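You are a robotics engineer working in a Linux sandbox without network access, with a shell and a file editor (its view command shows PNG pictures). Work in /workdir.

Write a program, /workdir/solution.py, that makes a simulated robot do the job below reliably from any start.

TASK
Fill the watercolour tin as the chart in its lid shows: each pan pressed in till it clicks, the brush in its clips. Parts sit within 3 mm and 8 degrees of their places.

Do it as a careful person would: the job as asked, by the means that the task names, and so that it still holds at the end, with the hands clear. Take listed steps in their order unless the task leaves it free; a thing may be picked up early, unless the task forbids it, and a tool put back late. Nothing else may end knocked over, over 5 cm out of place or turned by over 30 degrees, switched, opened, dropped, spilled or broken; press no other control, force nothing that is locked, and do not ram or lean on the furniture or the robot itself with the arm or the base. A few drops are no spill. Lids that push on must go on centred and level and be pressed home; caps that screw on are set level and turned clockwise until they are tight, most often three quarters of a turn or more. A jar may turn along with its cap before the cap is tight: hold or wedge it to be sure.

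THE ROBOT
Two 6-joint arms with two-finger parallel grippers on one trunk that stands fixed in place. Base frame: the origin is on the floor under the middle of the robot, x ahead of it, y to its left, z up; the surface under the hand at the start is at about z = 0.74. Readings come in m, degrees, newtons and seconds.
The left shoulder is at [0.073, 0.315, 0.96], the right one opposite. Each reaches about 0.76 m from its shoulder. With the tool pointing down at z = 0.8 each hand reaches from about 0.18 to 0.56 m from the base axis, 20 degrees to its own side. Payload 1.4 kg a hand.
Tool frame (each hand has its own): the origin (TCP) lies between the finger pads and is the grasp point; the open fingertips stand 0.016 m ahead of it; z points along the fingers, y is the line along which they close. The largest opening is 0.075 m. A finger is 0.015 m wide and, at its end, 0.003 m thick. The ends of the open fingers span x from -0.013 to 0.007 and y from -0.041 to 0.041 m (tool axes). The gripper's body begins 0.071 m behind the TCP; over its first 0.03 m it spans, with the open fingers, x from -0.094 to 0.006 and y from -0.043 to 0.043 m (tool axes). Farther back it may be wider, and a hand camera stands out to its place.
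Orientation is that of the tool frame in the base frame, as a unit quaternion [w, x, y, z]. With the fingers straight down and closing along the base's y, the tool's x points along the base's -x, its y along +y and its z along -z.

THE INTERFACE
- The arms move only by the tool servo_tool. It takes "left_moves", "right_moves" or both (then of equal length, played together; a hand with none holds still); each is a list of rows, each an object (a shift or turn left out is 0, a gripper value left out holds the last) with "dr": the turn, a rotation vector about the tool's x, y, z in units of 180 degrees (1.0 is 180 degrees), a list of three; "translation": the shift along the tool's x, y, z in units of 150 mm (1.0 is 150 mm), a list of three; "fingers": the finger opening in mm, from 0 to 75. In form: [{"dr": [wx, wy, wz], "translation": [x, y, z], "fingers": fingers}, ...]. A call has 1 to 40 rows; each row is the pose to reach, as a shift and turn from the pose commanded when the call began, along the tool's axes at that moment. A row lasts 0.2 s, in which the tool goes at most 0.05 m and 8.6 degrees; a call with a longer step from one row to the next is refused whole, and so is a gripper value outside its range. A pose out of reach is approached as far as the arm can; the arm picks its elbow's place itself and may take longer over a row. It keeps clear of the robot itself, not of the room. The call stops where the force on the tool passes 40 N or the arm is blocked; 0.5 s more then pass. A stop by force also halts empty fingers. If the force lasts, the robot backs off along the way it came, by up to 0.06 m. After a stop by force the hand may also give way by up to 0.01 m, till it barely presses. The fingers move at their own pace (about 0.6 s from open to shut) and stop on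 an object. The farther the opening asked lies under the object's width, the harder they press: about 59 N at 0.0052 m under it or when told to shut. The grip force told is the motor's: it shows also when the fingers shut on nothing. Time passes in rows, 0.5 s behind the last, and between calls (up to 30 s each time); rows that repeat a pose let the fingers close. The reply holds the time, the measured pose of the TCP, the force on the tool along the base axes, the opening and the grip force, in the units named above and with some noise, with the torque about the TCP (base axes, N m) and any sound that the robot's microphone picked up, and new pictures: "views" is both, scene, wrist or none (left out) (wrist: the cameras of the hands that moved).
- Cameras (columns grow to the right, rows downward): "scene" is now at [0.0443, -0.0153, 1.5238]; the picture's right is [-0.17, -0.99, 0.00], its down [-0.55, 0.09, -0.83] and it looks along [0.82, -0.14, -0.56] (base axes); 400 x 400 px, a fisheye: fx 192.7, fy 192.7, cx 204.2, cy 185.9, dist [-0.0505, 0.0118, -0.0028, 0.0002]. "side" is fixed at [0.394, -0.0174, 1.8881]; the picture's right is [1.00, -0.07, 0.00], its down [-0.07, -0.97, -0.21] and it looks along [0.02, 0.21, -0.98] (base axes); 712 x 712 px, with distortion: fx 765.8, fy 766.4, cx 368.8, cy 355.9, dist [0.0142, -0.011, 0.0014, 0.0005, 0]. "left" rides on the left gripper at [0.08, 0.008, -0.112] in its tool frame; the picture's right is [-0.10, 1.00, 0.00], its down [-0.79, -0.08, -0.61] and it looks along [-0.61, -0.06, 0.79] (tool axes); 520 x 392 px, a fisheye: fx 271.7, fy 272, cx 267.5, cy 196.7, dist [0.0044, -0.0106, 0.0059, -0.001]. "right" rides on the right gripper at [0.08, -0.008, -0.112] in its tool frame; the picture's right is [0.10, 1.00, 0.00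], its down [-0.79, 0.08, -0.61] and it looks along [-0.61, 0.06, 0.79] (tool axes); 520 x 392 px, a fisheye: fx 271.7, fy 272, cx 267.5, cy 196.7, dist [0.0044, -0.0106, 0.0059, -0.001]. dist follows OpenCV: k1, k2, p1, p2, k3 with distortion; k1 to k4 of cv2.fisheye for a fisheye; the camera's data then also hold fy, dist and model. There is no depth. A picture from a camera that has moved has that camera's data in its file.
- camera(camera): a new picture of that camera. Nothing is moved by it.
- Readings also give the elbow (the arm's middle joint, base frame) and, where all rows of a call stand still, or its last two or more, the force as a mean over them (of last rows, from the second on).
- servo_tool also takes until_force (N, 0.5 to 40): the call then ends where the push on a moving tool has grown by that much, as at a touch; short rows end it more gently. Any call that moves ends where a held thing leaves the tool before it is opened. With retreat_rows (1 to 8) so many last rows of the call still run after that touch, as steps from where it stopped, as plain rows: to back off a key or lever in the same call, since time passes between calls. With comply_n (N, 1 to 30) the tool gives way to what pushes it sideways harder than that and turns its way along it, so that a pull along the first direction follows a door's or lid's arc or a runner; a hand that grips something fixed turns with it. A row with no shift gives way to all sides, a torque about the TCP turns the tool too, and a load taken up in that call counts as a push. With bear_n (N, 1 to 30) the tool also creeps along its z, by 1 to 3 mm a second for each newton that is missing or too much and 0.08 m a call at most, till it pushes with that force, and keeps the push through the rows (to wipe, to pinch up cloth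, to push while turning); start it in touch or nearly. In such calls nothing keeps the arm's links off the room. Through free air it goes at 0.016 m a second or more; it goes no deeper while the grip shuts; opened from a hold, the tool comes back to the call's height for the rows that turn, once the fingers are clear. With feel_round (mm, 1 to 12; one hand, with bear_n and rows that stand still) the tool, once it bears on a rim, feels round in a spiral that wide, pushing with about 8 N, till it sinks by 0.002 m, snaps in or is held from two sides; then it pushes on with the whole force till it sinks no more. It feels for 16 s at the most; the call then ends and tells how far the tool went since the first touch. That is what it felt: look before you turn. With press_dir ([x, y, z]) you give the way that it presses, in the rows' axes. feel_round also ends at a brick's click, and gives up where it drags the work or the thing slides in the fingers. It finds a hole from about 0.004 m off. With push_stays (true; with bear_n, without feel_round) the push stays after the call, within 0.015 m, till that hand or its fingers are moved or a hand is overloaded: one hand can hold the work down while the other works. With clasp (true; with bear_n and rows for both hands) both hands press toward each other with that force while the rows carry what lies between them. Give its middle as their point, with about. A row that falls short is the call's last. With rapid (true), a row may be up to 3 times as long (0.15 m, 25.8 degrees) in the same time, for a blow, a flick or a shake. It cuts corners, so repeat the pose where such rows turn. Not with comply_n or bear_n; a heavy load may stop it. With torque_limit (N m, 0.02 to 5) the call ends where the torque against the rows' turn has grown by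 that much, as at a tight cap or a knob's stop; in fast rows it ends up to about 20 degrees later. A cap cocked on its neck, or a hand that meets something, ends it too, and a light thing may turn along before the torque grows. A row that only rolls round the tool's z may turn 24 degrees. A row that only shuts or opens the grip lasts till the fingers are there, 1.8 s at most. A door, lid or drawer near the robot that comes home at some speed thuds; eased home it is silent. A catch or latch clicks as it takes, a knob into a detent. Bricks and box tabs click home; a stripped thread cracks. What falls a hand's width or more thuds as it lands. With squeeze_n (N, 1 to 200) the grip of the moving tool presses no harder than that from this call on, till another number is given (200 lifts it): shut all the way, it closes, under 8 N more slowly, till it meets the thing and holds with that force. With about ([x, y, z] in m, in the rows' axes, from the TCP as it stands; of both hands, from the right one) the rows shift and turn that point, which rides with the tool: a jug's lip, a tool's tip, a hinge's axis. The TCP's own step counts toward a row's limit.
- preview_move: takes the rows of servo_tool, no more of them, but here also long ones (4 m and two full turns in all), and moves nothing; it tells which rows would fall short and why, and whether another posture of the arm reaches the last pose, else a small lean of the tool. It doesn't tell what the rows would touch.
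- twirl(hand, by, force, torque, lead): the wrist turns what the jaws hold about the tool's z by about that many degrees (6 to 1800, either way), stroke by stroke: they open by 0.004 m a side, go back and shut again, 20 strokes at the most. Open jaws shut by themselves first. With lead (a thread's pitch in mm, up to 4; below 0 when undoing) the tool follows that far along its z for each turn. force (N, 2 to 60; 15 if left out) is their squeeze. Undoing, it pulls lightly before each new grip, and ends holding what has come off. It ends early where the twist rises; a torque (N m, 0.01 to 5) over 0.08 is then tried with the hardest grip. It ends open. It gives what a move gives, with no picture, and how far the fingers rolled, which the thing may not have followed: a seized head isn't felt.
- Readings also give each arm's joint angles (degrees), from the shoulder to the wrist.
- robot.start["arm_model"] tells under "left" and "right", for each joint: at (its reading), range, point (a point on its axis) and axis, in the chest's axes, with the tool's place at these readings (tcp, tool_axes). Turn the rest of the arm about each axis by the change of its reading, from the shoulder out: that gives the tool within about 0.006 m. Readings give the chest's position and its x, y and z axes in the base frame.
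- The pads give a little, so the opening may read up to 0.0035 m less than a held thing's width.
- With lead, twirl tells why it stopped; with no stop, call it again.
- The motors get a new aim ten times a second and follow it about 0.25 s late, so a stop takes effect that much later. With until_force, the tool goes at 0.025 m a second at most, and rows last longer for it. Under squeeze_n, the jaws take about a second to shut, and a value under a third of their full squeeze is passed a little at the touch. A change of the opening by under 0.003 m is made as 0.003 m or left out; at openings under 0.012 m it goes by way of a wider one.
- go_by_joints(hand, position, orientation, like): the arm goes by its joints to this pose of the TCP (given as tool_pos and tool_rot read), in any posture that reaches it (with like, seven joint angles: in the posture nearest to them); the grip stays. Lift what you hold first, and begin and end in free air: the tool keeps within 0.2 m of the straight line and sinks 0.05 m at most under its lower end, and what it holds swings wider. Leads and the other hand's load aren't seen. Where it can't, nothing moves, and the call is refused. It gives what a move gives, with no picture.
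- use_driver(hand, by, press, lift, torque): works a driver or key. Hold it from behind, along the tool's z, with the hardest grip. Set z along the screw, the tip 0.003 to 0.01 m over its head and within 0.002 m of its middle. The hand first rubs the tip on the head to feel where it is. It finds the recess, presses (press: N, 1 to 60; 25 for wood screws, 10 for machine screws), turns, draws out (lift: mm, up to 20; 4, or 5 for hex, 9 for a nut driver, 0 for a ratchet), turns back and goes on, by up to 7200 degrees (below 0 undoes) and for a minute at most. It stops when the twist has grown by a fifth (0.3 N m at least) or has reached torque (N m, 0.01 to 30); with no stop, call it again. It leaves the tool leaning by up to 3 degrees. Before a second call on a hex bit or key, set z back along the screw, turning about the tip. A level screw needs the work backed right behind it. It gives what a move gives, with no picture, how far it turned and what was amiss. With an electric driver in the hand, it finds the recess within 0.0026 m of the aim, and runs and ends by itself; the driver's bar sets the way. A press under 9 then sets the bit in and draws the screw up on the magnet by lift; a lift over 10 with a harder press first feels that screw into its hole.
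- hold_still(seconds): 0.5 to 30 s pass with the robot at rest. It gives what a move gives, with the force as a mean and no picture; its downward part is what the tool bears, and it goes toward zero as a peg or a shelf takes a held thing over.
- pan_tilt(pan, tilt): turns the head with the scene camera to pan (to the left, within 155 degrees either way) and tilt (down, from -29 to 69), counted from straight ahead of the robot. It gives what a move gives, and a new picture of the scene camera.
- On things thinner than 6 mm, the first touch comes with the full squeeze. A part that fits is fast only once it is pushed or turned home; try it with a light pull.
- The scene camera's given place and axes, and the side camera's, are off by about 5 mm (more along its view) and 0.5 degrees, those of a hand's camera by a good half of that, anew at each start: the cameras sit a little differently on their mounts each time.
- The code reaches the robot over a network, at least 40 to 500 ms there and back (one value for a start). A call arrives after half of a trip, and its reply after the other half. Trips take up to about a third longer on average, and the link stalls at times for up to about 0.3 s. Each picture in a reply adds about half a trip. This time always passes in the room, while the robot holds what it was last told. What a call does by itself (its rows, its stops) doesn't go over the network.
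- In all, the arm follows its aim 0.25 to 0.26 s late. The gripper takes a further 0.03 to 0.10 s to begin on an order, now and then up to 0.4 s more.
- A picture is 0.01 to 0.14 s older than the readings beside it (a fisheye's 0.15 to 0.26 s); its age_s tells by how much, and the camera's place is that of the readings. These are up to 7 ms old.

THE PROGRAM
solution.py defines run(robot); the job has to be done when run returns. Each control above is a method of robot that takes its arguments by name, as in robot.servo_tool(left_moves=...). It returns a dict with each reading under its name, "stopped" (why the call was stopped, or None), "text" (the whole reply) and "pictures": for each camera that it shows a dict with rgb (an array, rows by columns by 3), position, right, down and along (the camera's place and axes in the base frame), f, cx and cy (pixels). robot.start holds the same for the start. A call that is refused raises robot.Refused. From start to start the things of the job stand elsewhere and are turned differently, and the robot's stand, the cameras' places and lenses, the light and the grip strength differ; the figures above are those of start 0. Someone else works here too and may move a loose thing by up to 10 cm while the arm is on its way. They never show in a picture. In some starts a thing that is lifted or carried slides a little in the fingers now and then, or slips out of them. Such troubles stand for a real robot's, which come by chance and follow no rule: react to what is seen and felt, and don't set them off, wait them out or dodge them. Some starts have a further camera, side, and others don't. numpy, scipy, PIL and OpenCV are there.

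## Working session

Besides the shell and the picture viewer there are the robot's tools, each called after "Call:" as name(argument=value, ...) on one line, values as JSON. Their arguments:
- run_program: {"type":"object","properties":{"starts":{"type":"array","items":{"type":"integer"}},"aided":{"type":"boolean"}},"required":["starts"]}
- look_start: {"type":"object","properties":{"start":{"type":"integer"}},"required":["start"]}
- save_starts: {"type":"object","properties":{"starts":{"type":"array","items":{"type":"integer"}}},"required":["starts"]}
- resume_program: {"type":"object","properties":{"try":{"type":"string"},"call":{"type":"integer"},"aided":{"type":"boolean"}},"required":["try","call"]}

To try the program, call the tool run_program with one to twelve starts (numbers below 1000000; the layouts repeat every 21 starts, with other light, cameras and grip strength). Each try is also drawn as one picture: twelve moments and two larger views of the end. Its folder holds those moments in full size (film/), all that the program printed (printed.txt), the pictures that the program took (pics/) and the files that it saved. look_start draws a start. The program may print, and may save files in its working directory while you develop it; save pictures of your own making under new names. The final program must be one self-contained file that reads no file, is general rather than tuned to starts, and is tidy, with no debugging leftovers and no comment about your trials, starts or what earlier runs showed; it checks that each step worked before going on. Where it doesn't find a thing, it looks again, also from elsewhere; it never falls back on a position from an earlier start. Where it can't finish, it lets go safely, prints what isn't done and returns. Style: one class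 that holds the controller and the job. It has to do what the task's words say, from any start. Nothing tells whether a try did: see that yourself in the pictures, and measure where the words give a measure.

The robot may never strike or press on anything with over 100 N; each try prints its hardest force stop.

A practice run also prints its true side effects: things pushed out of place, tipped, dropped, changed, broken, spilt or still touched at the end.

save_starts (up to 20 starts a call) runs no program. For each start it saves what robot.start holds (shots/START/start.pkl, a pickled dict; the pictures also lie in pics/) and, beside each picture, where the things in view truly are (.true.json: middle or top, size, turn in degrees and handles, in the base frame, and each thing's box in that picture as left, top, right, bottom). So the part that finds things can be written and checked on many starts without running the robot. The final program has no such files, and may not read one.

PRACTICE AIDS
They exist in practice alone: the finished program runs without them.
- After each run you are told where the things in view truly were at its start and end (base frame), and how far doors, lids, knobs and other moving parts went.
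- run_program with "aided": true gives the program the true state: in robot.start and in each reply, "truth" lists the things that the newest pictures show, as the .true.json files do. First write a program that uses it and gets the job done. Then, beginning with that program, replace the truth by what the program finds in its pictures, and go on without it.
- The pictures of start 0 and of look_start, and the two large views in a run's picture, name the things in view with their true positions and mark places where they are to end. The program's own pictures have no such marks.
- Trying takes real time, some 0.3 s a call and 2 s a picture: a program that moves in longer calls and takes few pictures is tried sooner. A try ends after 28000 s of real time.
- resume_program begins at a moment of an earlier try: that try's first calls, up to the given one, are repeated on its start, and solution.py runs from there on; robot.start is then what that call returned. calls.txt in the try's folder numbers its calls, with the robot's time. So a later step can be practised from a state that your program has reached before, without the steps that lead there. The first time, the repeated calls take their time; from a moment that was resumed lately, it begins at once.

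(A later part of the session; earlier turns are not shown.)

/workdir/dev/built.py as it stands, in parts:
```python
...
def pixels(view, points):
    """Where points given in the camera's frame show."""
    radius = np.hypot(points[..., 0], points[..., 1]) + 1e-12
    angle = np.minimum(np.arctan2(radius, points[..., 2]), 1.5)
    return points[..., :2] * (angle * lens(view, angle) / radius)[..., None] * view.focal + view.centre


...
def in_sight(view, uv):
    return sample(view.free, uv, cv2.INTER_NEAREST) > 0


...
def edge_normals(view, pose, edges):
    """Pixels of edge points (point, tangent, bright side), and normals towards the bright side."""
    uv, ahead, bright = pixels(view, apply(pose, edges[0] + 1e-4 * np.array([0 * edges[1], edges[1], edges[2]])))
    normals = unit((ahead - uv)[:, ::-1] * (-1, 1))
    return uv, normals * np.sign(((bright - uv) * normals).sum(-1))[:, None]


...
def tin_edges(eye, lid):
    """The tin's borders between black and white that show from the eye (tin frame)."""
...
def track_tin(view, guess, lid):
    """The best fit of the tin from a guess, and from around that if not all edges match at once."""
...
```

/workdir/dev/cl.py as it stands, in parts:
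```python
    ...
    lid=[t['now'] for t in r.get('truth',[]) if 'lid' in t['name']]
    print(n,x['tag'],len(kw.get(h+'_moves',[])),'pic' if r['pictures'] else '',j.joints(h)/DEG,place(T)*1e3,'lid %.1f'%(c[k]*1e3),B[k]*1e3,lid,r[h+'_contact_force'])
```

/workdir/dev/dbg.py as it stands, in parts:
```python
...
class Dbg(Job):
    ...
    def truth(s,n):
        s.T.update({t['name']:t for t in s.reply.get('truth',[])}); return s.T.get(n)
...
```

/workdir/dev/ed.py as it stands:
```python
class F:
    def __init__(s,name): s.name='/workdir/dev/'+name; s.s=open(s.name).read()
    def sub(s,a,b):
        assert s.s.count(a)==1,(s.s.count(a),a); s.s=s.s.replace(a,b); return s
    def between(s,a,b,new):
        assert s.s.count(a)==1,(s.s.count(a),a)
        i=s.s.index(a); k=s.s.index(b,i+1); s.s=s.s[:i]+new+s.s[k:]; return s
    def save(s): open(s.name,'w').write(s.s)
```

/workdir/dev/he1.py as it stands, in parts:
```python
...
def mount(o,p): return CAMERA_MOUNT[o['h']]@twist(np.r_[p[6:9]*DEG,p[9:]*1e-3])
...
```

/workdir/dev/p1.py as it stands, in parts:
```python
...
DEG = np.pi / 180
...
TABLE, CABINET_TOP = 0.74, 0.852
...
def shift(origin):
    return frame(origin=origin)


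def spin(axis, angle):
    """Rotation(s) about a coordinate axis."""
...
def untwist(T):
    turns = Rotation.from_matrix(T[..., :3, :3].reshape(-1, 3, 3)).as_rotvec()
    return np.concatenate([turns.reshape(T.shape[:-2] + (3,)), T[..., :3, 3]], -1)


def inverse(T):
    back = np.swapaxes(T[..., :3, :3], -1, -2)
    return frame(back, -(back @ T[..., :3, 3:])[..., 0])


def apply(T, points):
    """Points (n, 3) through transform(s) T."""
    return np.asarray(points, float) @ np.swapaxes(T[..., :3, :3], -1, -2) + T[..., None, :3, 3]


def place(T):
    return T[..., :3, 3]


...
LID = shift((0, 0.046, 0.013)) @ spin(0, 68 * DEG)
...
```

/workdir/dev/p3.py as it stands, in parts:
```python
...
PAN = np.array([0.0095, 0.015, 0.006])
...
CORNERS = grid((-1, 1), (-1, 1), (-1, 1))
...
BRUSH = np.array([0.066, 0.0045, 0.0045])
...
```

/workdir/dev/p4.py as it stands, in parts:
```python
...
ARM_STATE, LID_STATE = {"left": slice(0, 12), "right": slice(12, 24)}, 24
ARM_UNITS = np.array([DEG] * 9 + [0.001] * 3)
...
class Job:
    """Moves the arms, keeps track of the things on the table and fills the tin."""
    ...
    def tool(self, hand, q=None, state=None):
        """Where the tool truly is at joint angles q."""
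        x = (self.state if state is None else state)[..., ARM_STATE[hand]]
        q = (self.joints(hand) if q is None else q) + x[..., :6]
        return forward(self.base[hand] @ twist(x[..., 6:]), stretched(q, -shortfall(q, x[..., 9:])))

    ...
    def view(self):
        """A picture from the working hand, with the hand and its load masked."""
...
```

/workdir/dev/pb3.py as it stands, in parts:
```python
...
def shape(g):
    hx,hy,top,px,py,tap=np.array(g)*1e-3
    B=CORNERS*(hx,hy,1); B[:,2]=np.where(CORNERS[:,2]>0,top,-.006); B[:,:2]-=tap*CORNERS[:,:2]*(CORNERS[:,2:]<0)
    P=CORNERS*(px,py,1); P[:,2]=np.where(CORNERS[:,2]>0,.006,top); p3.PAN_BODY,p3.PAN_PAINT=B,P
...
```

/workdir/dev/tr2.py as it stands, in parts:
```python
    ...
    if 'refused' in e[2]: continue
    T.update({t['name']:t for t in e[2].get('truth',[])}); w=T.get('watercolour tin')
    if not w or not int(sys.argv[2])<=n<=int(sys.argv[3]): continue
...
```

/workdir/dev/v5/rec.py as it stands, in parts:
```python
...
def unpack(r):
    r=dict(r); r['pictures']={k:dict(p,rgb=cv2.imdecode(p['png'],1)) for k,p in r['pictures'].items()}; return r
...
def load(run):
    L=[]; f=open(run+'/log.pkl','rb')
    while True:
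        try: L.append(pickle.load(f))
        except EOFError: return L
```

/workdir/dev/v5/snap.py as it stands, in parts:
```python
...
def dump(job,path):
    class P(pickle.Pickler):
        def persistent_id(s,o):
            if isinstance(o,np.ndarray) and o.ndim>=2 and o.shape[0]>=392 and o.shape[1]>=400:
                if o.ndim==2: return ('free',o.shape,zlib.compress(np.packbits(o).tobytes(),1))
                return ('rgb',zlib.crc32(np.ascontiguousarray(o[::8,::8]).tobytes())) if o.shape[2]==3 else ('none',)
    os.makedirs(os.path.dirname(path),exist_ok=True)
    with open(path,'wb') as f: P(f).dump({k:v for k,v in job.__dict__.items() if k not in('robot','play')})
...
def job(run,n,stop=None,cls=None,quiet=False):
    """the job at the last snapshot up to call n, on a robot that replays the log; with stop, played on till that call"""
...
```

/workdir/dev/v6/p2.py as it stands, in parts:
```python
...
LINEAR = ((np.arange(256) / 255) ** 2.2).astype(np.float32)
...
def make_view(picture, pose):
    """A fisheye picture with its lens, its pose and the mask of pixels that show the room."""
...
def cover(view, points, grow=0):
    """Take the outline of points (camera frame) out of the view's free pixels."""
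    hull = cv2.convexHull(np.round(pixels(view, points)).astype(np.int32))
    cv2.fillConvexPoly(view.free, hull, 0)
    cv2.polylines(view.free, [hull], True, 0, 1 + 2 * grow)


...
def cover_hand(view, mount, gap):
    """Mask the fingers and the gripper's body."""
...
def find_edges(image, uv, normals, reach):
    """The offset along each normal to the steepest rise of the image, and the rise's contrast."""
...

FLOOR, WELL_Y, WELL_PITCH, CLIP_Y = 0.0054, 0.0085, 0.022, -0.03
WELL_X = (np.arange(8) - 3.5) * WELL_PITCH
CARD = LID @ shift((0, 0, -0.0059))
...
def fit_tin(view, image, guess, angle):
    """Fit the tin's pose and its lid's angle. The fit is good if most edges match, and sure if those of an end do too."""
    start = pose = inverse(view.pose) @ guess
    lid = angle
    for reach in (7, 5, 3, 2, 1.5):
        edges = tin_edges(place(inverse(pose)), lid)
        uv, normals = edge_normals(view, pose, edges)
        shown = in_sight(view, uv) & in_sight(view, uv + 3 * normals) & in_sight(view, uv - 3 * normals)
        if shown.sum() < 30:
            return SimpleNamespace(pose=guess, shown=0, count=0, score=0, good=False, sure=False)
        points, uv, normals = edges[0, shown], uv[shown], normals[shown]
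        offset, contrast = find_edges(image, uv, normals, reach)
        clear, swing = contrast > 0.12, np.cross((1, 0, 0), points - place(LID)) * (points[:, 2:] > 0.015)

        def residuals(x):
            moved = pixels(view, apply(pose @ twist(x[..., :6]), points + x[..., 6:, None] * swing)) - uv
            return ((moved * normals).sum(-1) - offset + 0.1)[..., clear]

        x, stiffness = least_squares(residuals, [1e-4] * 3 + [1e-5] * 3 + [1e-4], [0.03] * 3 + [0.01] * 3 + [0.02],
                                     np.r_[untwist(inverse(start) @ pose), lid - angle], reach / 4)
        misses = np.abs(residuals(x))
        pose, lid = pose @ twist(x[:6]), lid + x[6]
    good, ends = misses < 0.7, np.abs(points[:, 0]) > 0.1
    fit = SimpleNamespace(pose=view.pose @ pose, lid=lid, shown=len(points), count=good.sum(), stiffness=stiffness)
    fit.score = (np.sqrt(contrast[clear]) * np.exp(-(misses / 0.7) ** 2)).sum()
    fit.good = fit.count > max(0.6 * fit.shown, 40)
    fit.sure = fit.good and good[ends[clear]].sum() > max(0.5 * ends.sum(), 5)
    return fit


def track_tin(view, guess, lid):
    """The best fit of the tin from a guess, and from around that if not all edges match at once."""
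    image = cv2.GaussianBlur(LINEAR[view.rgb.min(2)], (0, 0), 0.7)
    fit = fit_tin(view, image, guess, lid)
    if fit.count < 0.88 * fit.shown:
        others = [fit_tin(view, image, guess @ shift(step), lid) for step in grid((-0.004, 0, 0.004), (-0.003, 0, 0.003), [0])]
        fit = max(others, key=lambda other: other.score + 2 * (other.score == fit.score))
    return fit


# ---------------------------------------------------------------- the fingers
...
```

View /workdir/dev/m1.png

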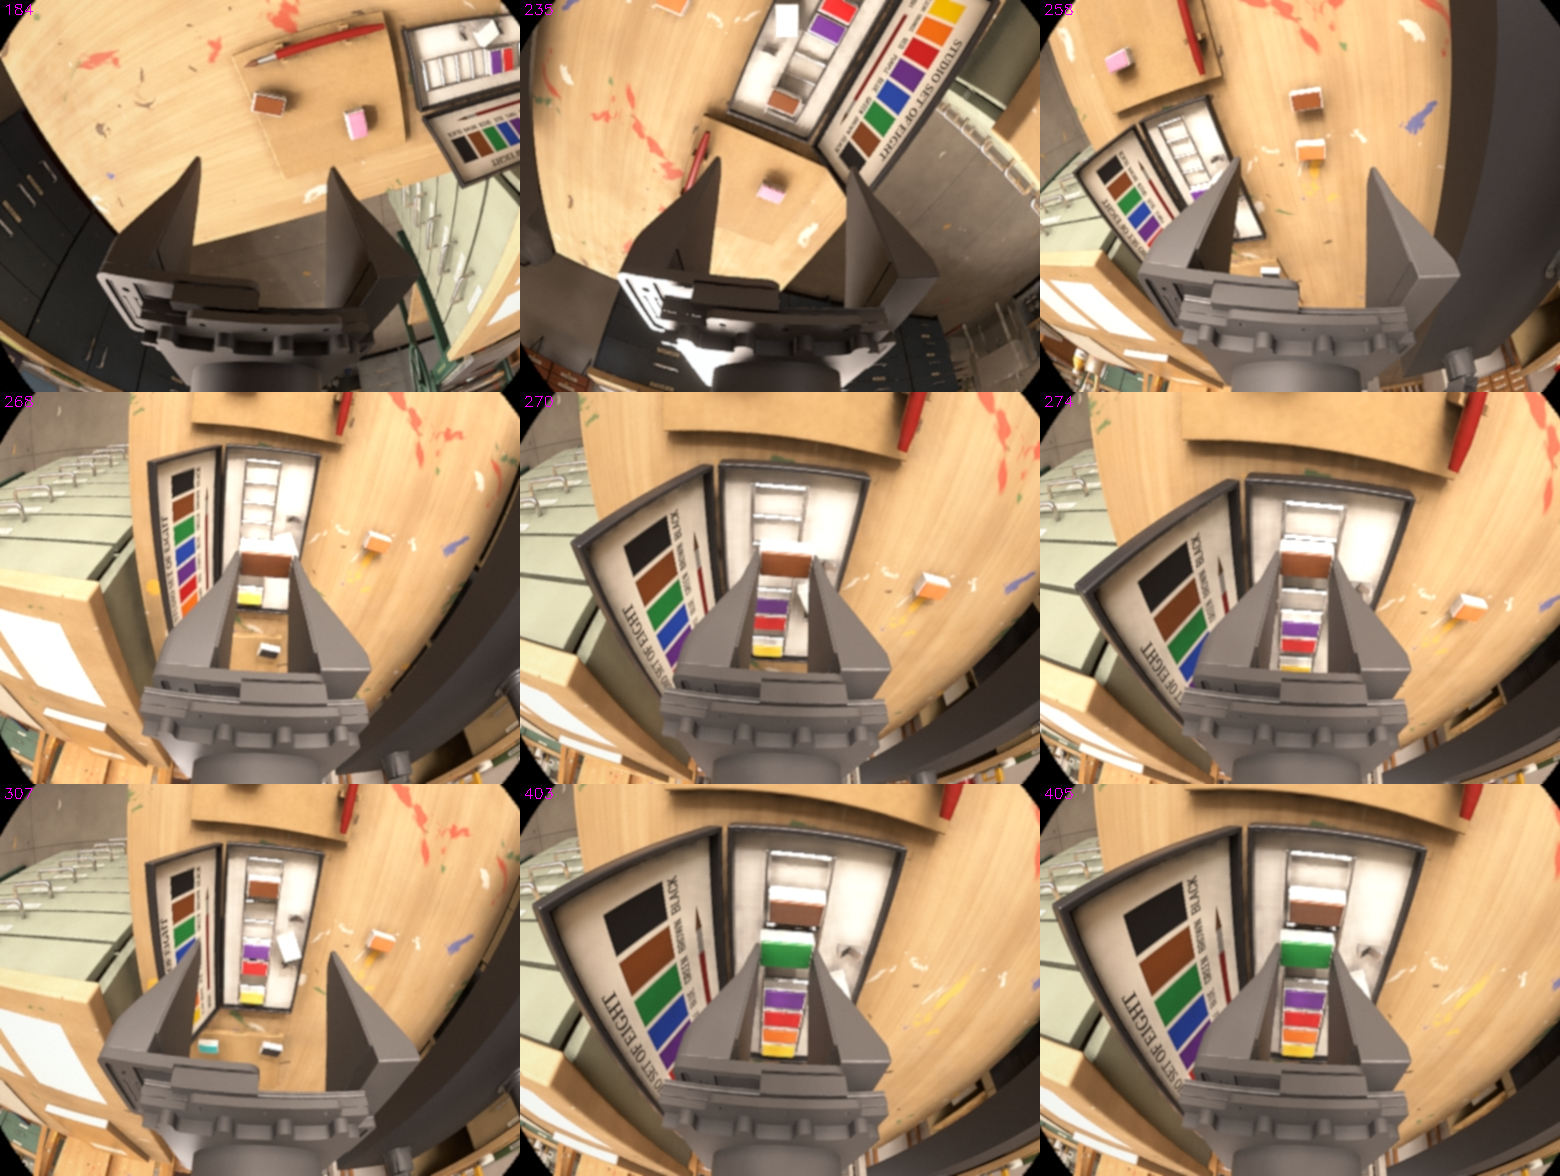

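```bash
cd /workdir/dev; cat > y1.py <<'E'
import snap,dbg,p4,sys,cv2,numpy as np
from p4 import *
run=sys.argv[1]; a,b=int(sys.argv[2]),int(sys.argv[3]); want=list(map(int,sys.argv[4:]))
ims=[]
class S(dbg.Dbg):
    def see_tin(s,view,search=False):
        s.truth(''); w=s.T['watercolour tin']; T=shift([*w['centre'][:2],TABLE])@spin(2,w['yaw']*DEG)
        before=s.tin; fit=track_tin(view,s.tin,s.state[LID_STATE]); pose0=view.pose.copy()
        r=super().see_tin(view,search)
        f=lambda P:np.round(untwist(inverse(T)@P)*([1/DEG]*3+[1e3]*3),1)
        print(s.robot.n,'prior',f(before)[2:5],'fit',f(fit.pose),'n',fit.count,fit.shown,'sure',fit.sure,'lid %.1f'%(fit.lid/DEG) if fit.shown else '', 'post',f(s.tin)[2:5],'ret',None if r is None else f(r)[3:], 'arm',np.round(s.state[ARM_STATE[s.hand]]/ARM_UNITS,1)[:11])
        if s.robot.n in want:
            k=3; im=cv2.resize(view.rgb,None,fx=k,fy=k,interpolation=cv2.INTER_CUBIC)
            pose=inverse(pose0)@fit.pose
            e=tin_edges(place(inverse(pose)),fit.lid); uv,n=edge_normals(view,pose,e)
            for u,ok in zip(uv,in_sight(view,uv)): cv2.circle(im,tuple(np.round((u+.5)*k-.5).astype(int)),2,(0,255,255) if ok else (255,0,0),-1)
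            for w_ in WELLS:
                c=pixels(view,apply(pose@w_,CORNERS[:]*(0.0105,0.0165,0)+(0,0,-0.002)))
                for u in c: cv2.circle(im,tuple(np.round((u+.5)*k-.5).astype(int)),2,(255,0,255),-1)
            ims.append(im[:900,:1250])
        return r
snap.job(run,a,b,S,quiet=True)
if ims: cv2.imwrite('m1.png',np.vstack(ims)[...,::-1])
E
OPENBLAS_NUM_THREADS=1 python y1.py 043_start245 156 410 274
```

```text
158 prior [-0.   0.9  0.3] fit [ 0.2  0.  -0.   1.8 -0.  -0.8] n 101 133 sure True lid -1.0 post [-0.   1.5  0.1] ret [ 2.1 -0.1 -0.2] arm [ 0.3  0.5  0.6  0.5 -1.  -5.6 -0.1 -0.6  0.   5.7 -3.2]
169 prior [-0.   1.5  0.1] fit [-1.5  0.1  0.1  1.2  0.3  1. ] n 188 203 sure False lid 2.0 post [0.  1.4 0.3] ret [1.3 0.3 0.3] arm [ 0.3  0.5  0.6  0.5 -1.  -5.6 -0.1 -0.7  0.   5.7 -3.3]
171 prior [0.  1.4 0.3] fit [-1.3 -0.2 -0.   1.2  0.5  0.1] n 148 182 sure False lid 1.5 post [-0.   1.3  0.5] ret [ 1.2  0.5 -0.2] arm [ 0.3  0.5  0.6  0.4 -1.  -5.6 -0.1 -0.7  0.   5.7 -3.3]
173 prior [-0.   1.3  0.5] fit [-1.2 -0.  -0.1  1.2  0.5  0.3] n 127 164 sure False lid 1.5 post [-0.   1.2  0.6] ret [1.2 0.5 0. ] arm [ 0.3  0.5  0.7  0.4 -1.  -5.6 -0.1 -0.8  0.   5.5 -3.2]
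175 prior [-0.   1.2  0.6] fit [-1.1 -0.  -0.   0.9  0.7  0.5] n 123 157 sure False lid 1.3 post [-0.   1.2  0.7] ret [1.  0.6 0.2] arm [ 0.3  0.5  0.7  0.4 -1.  -5.5 -0.1 -0.8  0.   5.4 -3.2]
184 prior [-0.   0.2  0.7] fit [ 1.4 -1.4 -0.3  6.1 -1.6  1.6] n 99 140 sure True lid 1.9 post [ 0.4  4.9 -2.2] ret [ 5.  -2.2  1.3] arm [ 0.3  0.4  0.7  0.4 -1.1 -5.6  0.  -0.7  0.   5.4 -3.5]
198 prior [ 0.4  4.9 -2.2] fit [ 2.6 -1.3  0.1  5.9  0.7  1.7] n 126 185 sure True lid -1.0 post [0.6 5.1 0.5] ret [5.2 0.5 1.1] arm [ 0.3  0.4  0.7  0.4 -1.1 -5.6  0.1 -0.7  0.   5.6 -3.7]
200 prior [0.6 5.1 0.5] fit [ 1.5 -0.4  0.1  4.6  0.   0.4] n 86 121 sure True lid 0.9 post [0.5 4.8 0.1] ret [ 4.4 -0.3  0.6] arm [ 0.3  0.4  0.7  0.4 -1.1 -5.6  0.1 -0.7  0.   5.6 -3.7]
202 prior [0.5 4.8 0.1] fit [ 0.9 -1.  -0.   5.3  0.4 -0.2] n 83 108 sure True lid 1.2 post [0.4 4.8 0. ] ret [4.9 0.  0.4] arm [ 0.3  0.4  0.6  0.4 -1.1 -5.6  0.1 -0.6  0.   5.6 -3.9]
204 prior [0.4 4.8 0. ] fit [ 0.8 -1.  -0.1  5.   0.4 -0.3] n 75 100 sure True lid 1.3 post [0.3 4.8 0. ] ret [4.7 0.1 0.4] arm [ 0.3  0.5  0.6  0.5 -1.1 -5.6  0.2 -0.6  0.   5.6 -4. ]
211 prior [0.3 4.8 0. ] fit [ 0.8 -0.6 -0.1  4.7  0.2  0.5] n 73 100 sure True lid 1.5 post [ 0.3  4.8 -0. ] ret [ 4.6 -0.1  0.8] arm [ 0.3  0.5  0.6  0.5 -1.1 -5.6  0.2 -0.6  0.   5.4 -4. ]
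214 prior [ 0.3  4.8 -0. ] fit [ 1.1 -0.7 -0.1  3.9  0.2  0.1] n 83 107 sure True lid 1.1 post [ 0.3  4.6 -0.1] ret [ 3.7 -0.   0.5] arm [ 0.3  0.5  0.6  0.5 -1.1 -5.6  0.2 -0.6  0.   5.5 -4.1]
221 prior [ 0.3  4.6 -0.1] fit [ 0.8 -0.6 -0.   4.5 -0.2  0. ] n 70 101 sure True lid 1.5 post [ 0.2  4.6 -0.1] ret [ 4.3 -0.5  0.5] arm [ 0.3  0.5  0.5  0.5 -1.1 -5.6  0.2 -0.6  0.   5.4 -4.1]
224 prior [ 0.2  4.6 -0.1] fit [ 0.8 -0.9 -0.1  5.1  0.4 -0.3] n 74 101 sure True lid 1.2 post [ 0.2  4.6 -0.1] ret [4.8 0.1 0.5] arm [ 0.3  0.5  0.5  0.5 -1.1 -5.6  0.2 -0.6  0.   5.4 -4.2]
233 prior [ 0.2  4.6 -0.1] fit [ 1.9 -1.   0.2  5.5 -0.1  1.4] n 139 178 sure True lid -0.2 post [ 0.3  4.6 -0.1] ret [4.9 0.  0.9] arm [ 0.3  0.5  0.6  0.5 -1.  -5.6  0.3 -0.6  0.   5.6 -4.2]
235 prior [ 0.3  4.6 -0.1] fit [-0.6  0.3  0.  -0.8  0.6  0.3] n 193 203 sure True lid 1.0 post [-0.  -0.7  0.7] ret [-0.7  0.7 -0.2] arm [ 0.3  0.5  0.6  0.5 -1.  -5.6  0.2 -0.6  0.   5.6 -4.2]
248 prior [-0.  -0.7  0.7] fit [ 0.5  0.4  0.1  0.2  1.  -2.4] n 163 204 sure True lid -0.4 post [-0.1  0.3  0.3] ret [ 0.6  0.2 -0.8] arm [ 0.3  0.6  0.5  0.5 -1.  -5.6  0.3 -0.6  0.   5.3 -4.2]
256 prior [-0.1  0.3  0.3] fit [ 0.6  0.4  0.3 -0.1  0.8 -2. ] n 124 155 sure True lid -0.5 post [-0.   0.4  0.2] ret [ 0.5 -0.  -0.7] arm [ 0.3  0.6  0.4  0.5 -1.1 -5.6  0.3 -0.6  0.   5.1 -4.3]
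258 prior [-0.   0.4  0.2] fit [ 0.5  0.5  0.2  0.1  0.7 -2.5] n 128 157 sure True lid -0.5 post [-0.   0.5  0.1] ret [ 0.7 -0.1 -1. ] arm [ 0.3  0.7  0.4  0.5 -1.1 -5.6  0.3 -0.6  0.   4.9 -4.4]
268 prior [-0.   0.5  0.1] fit [-2.  -0.3 -0.   0.6  0.4 -1.3] n 151 185 sure True lid 2.0 post [-0.2  0.6  0.4] ret [ 0.6  0.5 -1.1] arm [ 0.3  0.7  0.4  0.5 -1.1 -5.6  0.3 -0.6  0.   4.9 -4.5]
270 prior [-0.2  0.6  0.4] fit [ 1.4  0.8  0.1  4.  -0.4  1.2] n 87 121 sure True lid 0.9 post [ 0.3  4.2 -0.5] ret [ 4.2 -0.5  0.9] arm [ 0.3  0.7  0.3  0.5 -1.1 -5.6  0.3 -0.6  0.   4.8 -4.4]
272 prior [ 0.3  4.2 -0.5] fit [ 0.7 -0.7 -0.1  5.2  0.1 -0.6] n 78 102 sure True lid 1.3 post [ 0.2  4.6 -0.3] ret [ 4.9 -0.1  0.1] arm [ 0.3  0.8  0.3  0.5 -1.1 -5.6  0.3 -0.6  0.   4.8 -4.5]
274 prior [ 0.2  4.6 -0.3] fit [ 0.8 -0.4 -0.2  4.5  0.  -0. ] n 66 91 sure True lid 1.6 post [ 0.1  4.5 -0.3] ret [ 4.4 -0.2  0.2] arm [ 0.3  0.8  0.3  0.6 -1.1 -5.6  0.3 -0.6  0.   4.8 -4.5]
285 prior [ 0.1  4.5 -0.3] fit [ 0.7 -0.3 -0.1  4.9  0.   0.6] n 73 99 sure True lid 1.5 post [ 0.1  4.6 -0.3] ret [ 4.8 -0.2  0.8] arm [ 0.3  0.8  0.3  0.6 -1.1 -5.6  0.3 -0.6  0.   4.7 -4.5]
287 prior [ 0.1  4.6 -0.3] fit [ 0.9 -0.1 -0.3  4.6  0.2  0.1] n 65 93 sure True lid 1.5 post [ 0.1  4.6 -0.3] ret [ 4.6 -0.1  0.2] arm [ 0.3  0.8  0.3  0.6 -1.1 -5.6  0.3 -0.6  0.   4.7 -4.5]
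295 prior [ 0.1  4.6 -0.3] fit [ 1.  -0.2 -0.2  4.7  0.3  0.5] n 73 99 sure True lid 1.3 post [ 0.1  4.6 -0.2] ret [4.7 0.1 0.6] arm [ 0.3  0.8  0.2  0.6 -1.1 -5.6  0.3 -0.5  0.   4.7 -4.6]
297 prior [ 0.1  4.6 -0.2] fit [ 0.9 -0.1 -0.3  4.6  0.2  0.2] n 62 91 sure True lid 1.6 post [ 0.1  4.6 -0.2] ret [ 4.5 -0.1  0.2] arm [ 0.3  0.8  0.2  0.6 -1.1 -5.6  0.3 -0.5  0.   4.7 -4.6]
307 prior [ 0.1  4.6 -0.2] fit [-1.7 -0.1  0.1  0.9 -0.1 -1.2] n 169 189 sure True lid 1.5 post [0. 1. 0.] ret [ 1.   0.  -0.8] arm [ 0.3  0.8  0.2  0.6 -1.1 -5.6  0.3 -0.5  0.   4.6 -4.6]
309 prior [0. 1. 0.] fit [ 1.3 -0.6 -0.1  4.5 -0.1 -0.4] n 105 146 sure True lid 0.7 post [ 0.1  4.3 -0.3] ret [ 4.3 -0.2  0.2] arm [ 0.3  0.8  0.2  0.6 -1.1 -5.6  0.4 -0.5  0.   4.7 -4.7]
311 prior [ 0.1  4.3 -0.3] fit [-1.1 -0.   0.   1.5  0.1 -0.5] n 103 118 sure True lid 1.5 post [-0.   2.9  0.1] ret [ 1.7  0.4 -0.3] arm [ 0.3  0.8  0.2  0.6 -1.1 -5.6  0.3 -0.5  0.   4.7 -4.6]
327 prior [-0.   2.9  0.1] fit [ 0.6  0.5  0.3 -0.3  0.3 -1.5] n 172 218 sure True lid -0.3 post [-0.   2.1 -0.3] ret [ 0.6 -0.4 -0.3] arm [ 0.4  0.9  0.2  0.6 -1.2 -5.7  0.4 -0.6  0.   4.8 -5.2]
337 prior [-0.   2.1 -0.3] fit [-1.4  0.4  0.1  1.2 -0.4  0.5] n 160 167 sure False lid 1.8 post [ 0.   1.8 -0.4] ret [ 1.8 -0.4  0.4] arm [ 0.4  0.9  0.2  0.6 -1.2 -5.7  0.4 -0.6  0.   4.8 -5.2]
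339 prior [ 0.   1.8 -0.4] fit [-1.5  0.4  0.1 -0.4 -0.7  0.1] n 138 163 sure False lid 1.7 post [ 0.   1.1 -0.5] ret [ 0.3 -0.8 -0. ] arm [ 0.4  0.9  0.3  0.6 -1.1 -5.7  0.4 -0.7  0.   4.7 -5.1]
341 prior [ 0.   1.1 -0.5] fit [-1.   0.3 -0.1  0.9 -0.4  0.2] n 124 150 sure False lid 1.5 post [-0.   1.1 -0.5] ret [ 1.2 -0.5  0. ] arm [ 0.4  1.   0.3  0.6 -1.2 -5.7  0.4 -0.7  0.   4.7 -5.1]
345 prior [-0.   1.1 -0.5] fit [-1.3  0.2 -0.   0.2 -0.7  0.1] n 115 144 sure False lid 1.4 post [-0.   1.  -0.5] ret [ 0.6 -0.8 -0.1] arm [ 0.4  1.   0.3  0.6 -1.2 -5.7  0.4 -0.7  0.   4.6 -5.1]
360 prior [-0.  -0.  -0.5] fit [ 0.   0.  -0.  -0.  -0.5  0. ] n 0 0 sure False  post [-0.  -0.  -0.5] ret None arm [-0.3  0.8  0.2  0.9  0.2  1.9 -0.2 -0.8 -0.   6.2  2.4]
371 prior [-0.  -0.  -0.5] fit [ 0.3  0.1  0.1 -3.5 -0.4 -1.3] n 220 254 sure True lid -0.2 post [ 0.2 -2.  -0.4] ret [-2.7 -0.4 -0.6] arm [-0.3  0.8  0.1  0.9  0.2  1.8 -0.2 -0.7 -0.   5.9  1.6]
379 prior [ 0.2 -2.  -0.4] fit [ 0.3  0.4  0.3 -1.8 -0.3 -1.9] n 144 159 sure True lid -0.1 post [ 0.2 -1.8 -0.5] ret [-1.9 -0.7 -0.7] arm [-0.3  0.9  0.   0.9  0.3  1.8 -0.3 -0.7 -0.   5.7  1.6]
381 prior [ 0.2 -1.8 -0.5] fit [ 0.2  0.6  0.4 -2.5 -0.6 -1.6] n 135 142 sure True lid 0.2 post [ 0.2 -1.9 -0.6] ret [-2.2 -0.9 -0.7] arm [-0.3  0.9 -0.   0.9  0.3  1.8 -0.3 -0.7 -0.   5.6  1.6]
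396 prior [ 0.2 -1.9 -0.6] fit [-1.8  0.7  0.2  1.1 -0.1  0.6] n 169 208 sure False lid 2.1 post [ 0.   0.8 -0. ] ret [1.4 0.1 0. ] arm [ 0.4  1.   0.2  0.6 -1.2 -5.7  0.4 -0.7  0.   5.1 -5.9]
398 prior [ 0.   0.8 -0. ] fit [-1.3 -0.1  0.2  1.  -0.3 -0.4] n 133 152 sure True lid 1.8 post [ 0.   0.9 -0.1] ret [ 0.9 -0.2 -0.6] arm [ 0.4  1.   0.2  0.6 -1.2 -5.7  0.4 -0.7  0.   5.1 -5.9]
401 prior [ 0.   0.9 -0.1] fit [ 1.2 -0.5  0.   5.   0.4 -0.1] n 91 137 sure True lid 1.0 post [0.2 4.9 0.3] ret [4.9 0.3 0.3] arm [ 0.4  1.   0.2  0.6 -1.2 -5.7  0.4 -0.7  0.   5.1 -5.9]
403 prior [0.2 4.9 0.3] fit [-1.  -0.1  0.1  1.9  0.4 -0.2] n 104 119 sure True lid 1.5 post [0.1 3.4 0.4] ret [ 2.   0.6 -0.1] arm [ 0.4  1.   0.2  0.6 -1.2 -5.7  0.4 -0.7  0.   5.1 -5.9]
```

View /workdir/dev/m1.png

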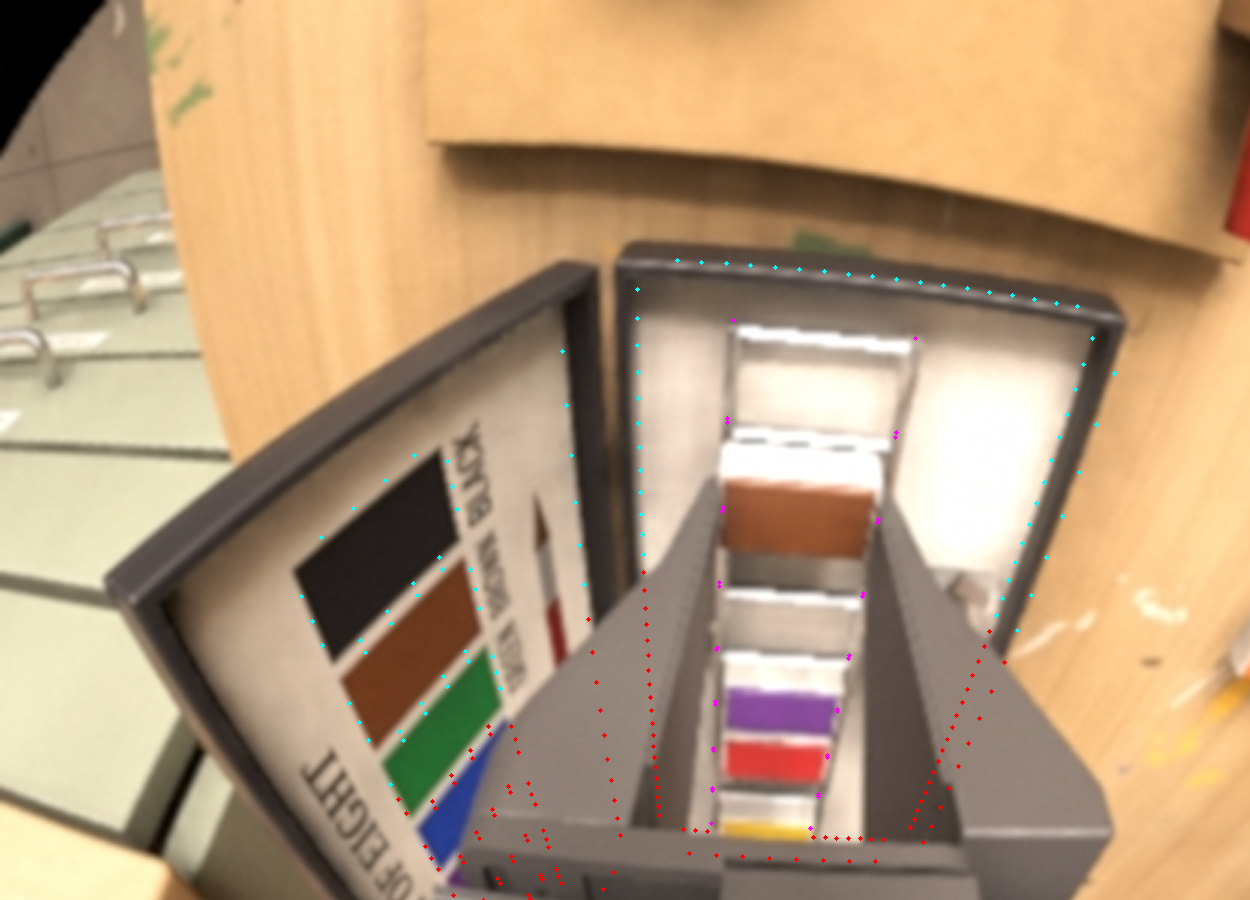

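```bash
cd /workdir/dev; cp p2.py p2_old.py; mkdir -p v7; cp p1.py p2.py p3.py p4.py v7/; cat rec.py; ls ../runs | grep -E "^04[0-3]|^03[6-9]" | tr '\n' ' '; grep -n "fit_tin\|track_tin" p*.py | grep -v "_v\|_old"
```

```text
import pickle,cv2,numpy as np,copy,time
def pack(r):
    r=dict(r); P={}
    for k,p in (r.get('pictures') or {}).items():
        p=dict(p); p['png']=cv2.imencode('.png',p.pop('rgb'),[cv2.IMWRITE_PNG_COMPRESSION,1])[1]; P[k]=p
    r['pictures']=P; return r
def unpack(r):
    r=dict(r); r['pictures']={k:dict(p,rgb=cv2.imdecode(p['png'],1)) for k,p in r['pictures'].items()}; return r
class Rec:
    def __init__(s,robot,strip=False):
        s.r=robot; s.Refused=robot.Refused; s.f=open('log.pkl','wb'); s.n=0; s.strip=strip; s.note={}; s.hook=None
        pickle.dump(('start',{},pack(robot.start),{}),s.f); s.start=robot.start; s.last=robot.start
    def __getattr__(s,name):
        def call(**kw):
            try: r=getattr(s.r,name)(**kw)
            except s.Refused as e:
                pickle.dump((name,kw,{'refused':str(e),'pictures':{}},{}),s.f); s.n+=1; raise
            s.n+=1; s.last=r; pickle.dump((name,kw,pack(r),s.hook() if s.hook else {}),s.f); s.f.flush(); return r
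        return call
def load(run):
    L=[]; f=open(run+'/log.pkl','rb')
    while True:
        try: L.append(pickle.load(f))
        except EOFError: return L
036_start109 037_start109 038_start104 042_start1003 042_start106 042_start15 042_start227 042_start238 042_start245 042_start258 043_start1003 043_start101 043_start104 043_start106 043_start109 043_start15 043_start227 043_start238 043_start245 043_start258 p2.py:176:def fit_tin(view, image, guess, angle):
p2.py:206:def track_tin(view, guess, lid):
p2.py:209:    fit = fit_tin(view, image, guess, lid)
p2.py:211:        others = [fit_tin(view, image, guess @ shift(step), lid) for step in grid((-0.004, 0, 0.004), (-0.003, 0, 0.003), [0])]
p4.py:352:        fit = track_tin(view, self.tin, self.state[LID_STATE])
p4.py:354:            fits = [fit] + [track_tin(view, guess, self.state[LID_STATE]) for guess in search_tin(view, self.edge)]
p4.py:798:        fit = max((track_tin(view, guess, self.state[LID_STATE]) for guess in guesses), key=lambda fit: fit.score)
```

```bash
cd /workdir/dev; python - <<'E'
from ed import F
f=F('p2.py')
f.sub('''def fit_tin(view, image, guess, angle):''','''def fit_tin(view, images, guess, angle):''')
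f.sub('''        offset, contrast = find_edges(image, uv, normals, reach)
        clear, swing = contrast > 0.12, np.cross((1, 0, 0), points - place(LID)) * (points[:, 2:] > 0.015)
''','''        on_lid = points[:, 2] > 0.015
        offset, contrast = np.where(on_lid, *(find_edges(image, uv, normals, reach) for image in images))
        clear, swing = contrast > 0.12, np.cross((1, 0, 0), points - place(LID)) * on_lid[:, None]
''')
f.sub('''    """The best fit of the tin from a guess, and from around that if not all edges match at once."""
    image = cv2.GaussianBlur(LINEAR[view.rgb.min(2)], (0, 0), 0.7)
    fit = fit_tin(view, image, guess, lid)
    if fit.count < 0.88 * fit.shown:
        others = [fit_tin(view, image, guess @ shift(step), lid)''','''    """The best fit of the tin from a guess, and from around that if not all edges match at once.

    For the tray's edges thin bright lines are taken out of the picture, as its rim glints.
    """
    white = LINEAR[view.rgb.min(2)]
    images = [cv2.GaussianBlur(image, (0, 0), 0.7) for image in (white, cv2.morphologyEx(white, cv2.MORPH_OPEN, np.ones((K, K))))]
    fit = fit_tin(view, images, guess, lid)
    if fit.count < 0.88 * fit.shown:
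        others = [fit_tin(view, images, guess @ shift(step), lid)''')
f.sub('FLOOR, WELL_Y,','K=5\nFLOOR, WELL_Y,')
f.save()
E
cat > y2.py <<'E'
import rec,sys,pickle,dbg,p2,p2_old,numpy as np
from p4 import *
def views(run,step=1):
    L=rec.load('/workdir/runs/'+run); T={}; out=[]
    class R: start=rec.unpack(L[0][2])
    j=Job(R); prev=None
    for n,(name,kw,r,h) in enumerate(L):
        T.update({t['name']:t for t in r.get('truth',[])})
        if n<52 or not r['pictures'] or not h or h['hand'] not in r['pictures'] or 'watercolour tin' not in T: continue
        if n%step: continue
        hand=h['hand']; j.reply=rec.unpack(r); j.aim=h['qc']; j.state=L[min(n+1,len(L)-1)][3].get('state',h['state']); j.mount=h['mount']; j.hand=hand
        v=make_view(j.reply['pictures'][hand],j.tool(hand)@j.mount[hand]); cover_hand(v,j.mount[hand],r[hand+'_finger_gap'])
        if h['held'] is not None: cover(v,apply(inverse(j.mount[hand])@h['held'],CORNERS*((BRUSH if h['slot']==8 else PAN)+0.002)),1)
        w=T['watercolour tin']; tin=shift([*w['centre'][:2],TABLE])@spin(2,w['yaw']*DEG)
        yield n,v,tin,j.state[LID_STATE],j.tin,h['held'] is not None
if __name__=='__main__':
    res=[]
    for run in sys.argv[2:]:
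        for n,v,tin,lid,est,held in views(run):
            if not held and n%3: continue
            row=[]
            for mod,K in ((p2_old,0),(p2,3),(p2,5)):
                p2.K=K; fit=mod.track_tin(v,est,lid)
                if not fit.shown: break
                row.append(np.r_[place(inverse(tin)@fit.pose)*1e3,fit.count,fit.shown,fit.good,fit.sure])
            else: res.append((run,n,held,np.array(row)))
    pickle.dump(res,open(sys.argv[1],'wb'))
E
export OPENBLAS_NUM_THREADS=1; (time python y2.py y2a.pkl 043_start245 043_start15 043_start101 043_start104 043_start106) 2>&1 | tail -5 & python y2.py y2b.pkl 043_start109 043_start227 043_start238 043_start258 043_start1003; wait
```

```text
real	3m15.060s
user	3m11.947s
sys	0m1.164s
```

```bash
cd /workdir/dev; cat > y3.py <<'E'
import pickle,numpy as np
np.set_printoptions(suppress=True,linewidth=200,precision=1)
R=pickle.load(open('y2a.pkl','rb'))+pickle.load(open('y2b.pkl','rb'))
runs=sorted({r[0] for r in R})
for run in runs+['all']:
    A=np.array([r[3] for r in R if r[0]==run or run=='all'])
    print(run,len(A),' | '.join('good %d sure %d frac %.2f big %d mx %.1f'%(A[:,k,5].sum(),A[:,k,6].sum(),np.mean(A[:,k,3]/A[:,k,4]),((np.abs(A[:,k,:2]).max(1)>3.3)&(A[:,k,5]>0)).sum(),np.median(np.abs(A[A[:,k,5]>0,k,0]))) for k in range(A.shape[1])))
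A=np.array([r[3] for r in R]); ok=(A[:,:,5]>0).all(1)
for k in (1,2):
    d=A[ok,k,:3]-A[ok,0,:3]; print(k,'median',np.median(d,0),'p90',np.percentile(np.abs(d),90,axis=0),'p99',np.percentile(np.abs(d),99,axis=0))
for r in R:
    a=r[3]
    if r[0]!='043_start245' and (a[:,5]>0).any() and (np.abs(a[2,:2]-a[0,:2]).max()>1.2): print(r[0],r[1],r[2],*[x[[0,1,3,4,5]] for x in a])
E
python y3.py
```

```text
043_start1003 71 good 62 sure 39 frac 0.85 big 1 mx 1.1 | good 62 sure 38 frac 0.84 big 1 mx 1.0 | good 61 sure 35 frac 0.82 big 0 mx 1.0
043_start101 51 good 49 sure 37 frac 0.94 big 1 mx 0.7 | good 49 sure 37 frac 0.93 big 1 mx 0.7 | good 49 sure 37 frac 0.92 big 2 mx 0.7
043_start104 52 good 51 sure 39 frac 0.86 big 4 mx 1.8 | good 51 sure 39 frac 0.86 big 4 mx 1.7 | good 50 sure 37 frac 0.85 big 2 mx 1.7
043_start106 72 good 67 sure 53 frac 0.73 big 8 mx 0.8 | good 67 sure 53 frac 0.73 big 9 mx 0.8 | good 67 sure 52 frac 0.72 big 9 mx 0.8
043_start109 51 good 48 sure 37 frac 0.92 big 1 mx 0.5 | good 48 sure 36 frac 0.91 big 1 mx 0.5 | good 48 sure 36 frac 0.89 big 1 mx 0.5
043_start15 58 good 58 sure 46 frac 0.92 big 3 mx 0.6 | good 58 sure 46 frac 0.91 big 3 mx 0.5 | good 58 sure 46 frac 0.90 big 2 mx 0.5
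043_start227 46 good 45 sure 34 frac 0.89 big 1 mx 0.6 | good 45 sure 34 frac 0.88 big 1 mx 0.6 | good 44 sure 33 frac 0.87 big 1 mx 0.8
043_start238 55 good 52 sure 37 frac 0.80 big 33 mx 3.7 | good 52 sure 37 frac 0.78 big 33 mx 3.7 | good 52 sure 35 frac 0.77 big 32 mx 3.5
043_start245 140 good 138 sure 113 frac 0.80 big 72 mx 3.9 | good 138 sure 111 frac 0.82 big 47 mx 1.9 | good 138 sure 92 frac 0.85 big 6 mx 1.2
043_start258 57 good 56 sure 39 frac 0.85 big 1 mx 0.6 | good 56 sure 39 frac 0.84 big 1 mx 0.6 | good 56 sure 39 frac 0.83 big 0 mx 0.6
all 653 good 626 sure 474 frac 0.84 big 125 mx 1.1 | good 626 sure 470 frac 0.84 big 101 mx 1.1 | good 623 sure 442 frac 0.84 big 55 mx 1.0
1 median [-0.  0.  0.] p90 [0.4 0.1 0.3] p99 [3.9 0.9 2.3]
2 median [-0.  0.  0.] p90 [3.6 0.2 0.5] p99 [4.8 6.  2.5]
043_start15 102 False [  0.7  -4.1 100.  125.    1. ] [  0.6  -3.8  96.  125.    1. ] [ -0.4   2.7  98.  130.    1. ]
043_start101 204 False [ 0.2 -1.1 46.  57.   1. ] [-0.  -0.3 46.  57.   1. ] [-0.3  0.5 45.  57.   1. ]
043_start101 360 False [ 4.5  4.  65.  82.   1. ] [ 5.3  5.1 63.  81.   1. ] [ 4.9  6.3 57.  79.   1. ]
043_start101 438 False [-1.5 -2.1 54.  67.   1. ] [-2.8 -2.9 54.  67.   1. ] [-7.  -5.4 47.  65.   1. ]
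043_start104 321 False [-4.3 -4.  62.  88.   1. ] [-5.5 -4.9 59.  88.   1. ] [-5.5 -4.6 53.  88.   1. ]
043_start106 262 True [ 0.4  8.4 50.  61.   1. ] [-0.1  9.3 52.  61.   1. ] [-0.5 10.2 49.  61.   1. ]
043_start106 327 False [-1.1 -2.8 46.  54.   1. ] [-1.9 -3.1 44.  55.   1. ] [-0.4 -0.9 41.  55.   1. ]
043_start106 381 True [ 6.6 -6.9 47.  69.   1. ] [-0.1 10.1 50.  61.   1. ] [ 0.   9.8 50.  61.   1. ]
043_start106 440 True [-0.3  8.3 54.  61.   1. ] [-0.7  9.  53.  61.   1. ] [-1.   9.7 51.  61.   1. ]
043_start106 531 True [ 6.3 -5.5 53.  74.   1. ] [ 0.9  8.1 64.  73.   1. ] [ 0.4  8.9 49.  64.   1. ]
043_start106 597 False [ 0.3 -1.1 43.  43.   1. ] [ 3.  -3.9 43.  43.   1. ] [ 4.2 -5.  43.  43.   1. ]
043_start106 648 False [18.3 12.6 70.  92.   1. ] [17.7 12.4 69.  92.   1. ] [-4.8 -4.7 68.  91.   1. ]
043_start227 225 False [ 0.3 -1.9 45.  55.   1. ] [ 0.  -0.7 46.  56.   1. ] [-0.3  0.2 46.  56.   1. ]
043_start227 318 False [ 4.7  2.2 63.  81.   1. ] [ 5.1  2.9 63.  81.   1. ] [ 5.8  4.6 58.  81.   1. ]
043_start238 211 True [ 2.5  8.7 60.  67.   1. ] [ 2.1  9.4 61.  67.   1. ] [ 2.5 -4.4 60.  65.   1. ]
043_start238 222 False [ 2.2  9.  59.  66.   1. ] [ 2.3  8.9 59.  66.   1. ] [ 2.4 -4.  58.  64.   1. ]
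043_start238 407 True [  4.3  -0.7  78.  102.    1. ] [  4.   -0.8  76.  102.    1. ] [  2.9  -1.2  76.  102.    1. ]
043_start258 375 False [  0.8  -8.9 134.  171.    1. ] [  0.9  -9.  131.  171.    1. ] [  1.   -2.3 117.  164.    1. ]
043_start1003 198 True [ 3.9  5.3 49.  64.   1. ] [ 3.1  6.  50.  64.   1. ] [-0.6  6.  35.  52.   0. ]
043_start1003 288 False [-1.2 -1.5 71.  87.   1. ] [-2.3 -2.1 70.  87.   1. ] [-2.9 -2.3 70.  87.   1. ]
```

```bash
cd /workdir/dev; python - <<'E'
from ed import F
f=F('p2.py')
f.sub('np.where(on_lid, *(find','np.where(on_lid | (reach < RR), *(find')
f.sub('K=5\n','K=5\nRR=0\n')
f.save()
E
sed -i 's/for mod,K in ((p2_old,0),(p2,3),(p2,5)):/for mod,K,RR in ((p2_old,0,0),(p2,5,2.5),(p2,5,0),(p2,7,2.5)):/; s/p2.K=K;/p2.K=K; p2.RR=RR;/' y2.py; sed -i 's/for k in (1,2):/for k in (1,2,3):/; s/a\[2,:2\]-a\[0,:2\]/a[1,:2]-a[0,:2]/' y3.py
export OPENBLAS_NUM_THREADS=1; (time python y2.py y2a.pkl 043_start245 043_start15 043_start101 043_start104 ) 2>&1 | tail -5 & python y2.py y2b.pkl 043_start106 043_start109 043_start227 043_start238 043_start258 043_start1003; wait; python y3.py
```

```text
real	4m46.210s
user	4m39.782s
sys	0m0.820s
043_start1003 71 good 62 sure 39 frac 0.85 big 1 mx 1.1 | good 62 sure 39 frac 0.85 big 1 mx 1.0 | good 61 sure 35 frac 0.82 big 0 mx 1.0 | good 62 sure 39 frac 0.85 big 1 mx 1.0
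043_start101 51 good 49 sure 37 frac 0.94 big 1 mx 0.7 | good 49 sure 37 frac 0.94 big 2 mx 0.7 | good 49 sure 37 frac 0.92 big 2 mx 0.7 | good 49 sure 37 frac 0.94 big 2 mx 0.7
043_start104 52 good 51 sure 39 frac 0.86 big 4 mx 1.8 | good 51 sure 39 frac 0.86 big 4 mx 1.8 | good 50 sure 37 frac 0.85 big 2 mx 1.7 | good 51 sure 39 frac 0.86 big 4 mx 1.8
043_start106 72 good 67 sure 53 frac 0.73 big 8 mx 0.8 | good 69 sure 55 frac 0.74 big 9 mx 0.8 | good 67 sure 52 frac 0.72 big 9 mx 0.8 | good 67 sure 53 frac 0.73 big 8 mx 0.8
043_start109 51 good 48 sure 37 frac 0.92 big 1 mx 0.5 | good 48 sure 37 frac 0.92 big 1 mx 0.5 | good 48 sure 36 frac 0.89 big 1 mx 0.5 | good 48 sure 37 frac 0.92 big 1 mx 0.5
043_start15 58 good 58 sure 46 frac 0.92 big 3 mx 0.6 | good 58 sure 46 frac 0.92 big 2 mx 0.5 | good 58 sure 46 frac 0.90 big 2 mx 0.5 | good 58 sure 46 frac 0.92 big 2 mx 0.5
043_start227 46 good 45 sure 34 frac 0.89 big 1 mx 0.6 | good 45 sure 34 frac 0.89 big 1 mx 0.8 | good 44 sure 33 frac 0.87 big 1 mx 0.8 | good 45 sure 34 frac 0.89 big 1 mx 0.9
043_start238 55 good 52 sure 37 frac 0.80 big 33 mx 3.7 | good 52 sure 37 frac 0.80 big 33 mx 3.7 | good 52 sure 35 frac 0.77 big 32 mx 3.5 | good 52 sure 37 frac 0.80 big 33 mx 3.7
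043_start245 140 good 138 sure 113 frac 0.80 big 72 mx 3.9 | good 138 sure 107 frac 0.86 big 23 mx 1.3 | good 138 sure 92 frac 0.85 big 6 mx 1.2 | good 138 sure 106 frac 0.86 big 18 mx 1.3
043_start258 57 good 56 sure 39 frac 0.85 big 1 mx 0.6 | good 56 sure 39 frac 0.85 big 1 mx 0.6 | good 56 sure 39 frac 0.83 big 0 mx 0.6 | good 56 sure 39 frac 0.85 big 1 mx 0.6
all 653 good 626 sure 474 frac 0.84 big 125 mx 1.1 | good 628 sure 470 frac 0.86 big 77 mx 1.0 | good 623 sure 442 frac 0.84 big 55 mx 1.0 | good 626 sure 467 frac 0.86 big 71 mx 1.0
1 median [-0. -0.  0.] p90 [0.2 0.1 0.1] p99 [4.5 2.  2.5]
2 median [-0.  0.  0.] p90 [3.6 0.2 0.5] p99 [4.8 6.  2.5]
3 median [-0. -0. -0.] p90 [0.3 0.1 0.1] p99 [4.5 0.6 2.5]
043_start15 102 False [  0.7  -4.1 100.  125.    1. ] [ -0.    0.5 101.  129.    1. ] [ -0.4   2.7  98.  130.    1. ] [ -0.1   0.7 103.  130.    1. ]
043_start101 204 False [ 0.2 -1.1 46.  57.   1. ] [-1.1  4.  44.  55.   1. ] [-0.3  0.5 45.  57.   1. ] [-1.1  4.1 44.  55.   1. ]
043_start106 381 True [ 6.6 -6.9 47.  69.   1. ] [ 0.2  9.6 51.  61.   1. ] [ 0.   9.8 50.  61.   1. ] [ 0.2  9.7 51.  61.   1. ]
043_start106 531 True [ 6.3 -5.5 53.  74.   1. ] [ 0.4  9.5 51.  64.   1. ] [ 0.4  8.9 49.  64.   1. ] [ 0.4  9.6 51.  64.   1. ]
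043_start106 648 False [18.3 12.6 70.  92.   1. ] [-1.6 -3.4 73.  92.   1. ] [-4.8 -4.7 68.  91.   1. ] [-1.5 -3.4 73.  92.   1. ]
043_start227 225 False [ 0.3 -1.9 45.  55.   1. ] [-0.8  2.2 44.  55.   1. ] [-0.3  0.2 46.  56.   1. ] [-0.9  2.3 44.  55.   1. ]
043_start238 264 False [  2.8  -4.5  76.  102.    1. ] [ 3.3 -2.1 76.  97.   1. ] [ 3.  -5.1 66.  96.   1. ] [ 2.8 -4.5 77.  99.   1. ]
043_start1003 198 True [ 3.9  5.3 49.  64.   1. ] [ 0.1  5.  43.  51.   1. ] [-0.6  6.  35.  52.   0. ] [ 0.1  5.  42.  51.   1. ]
```

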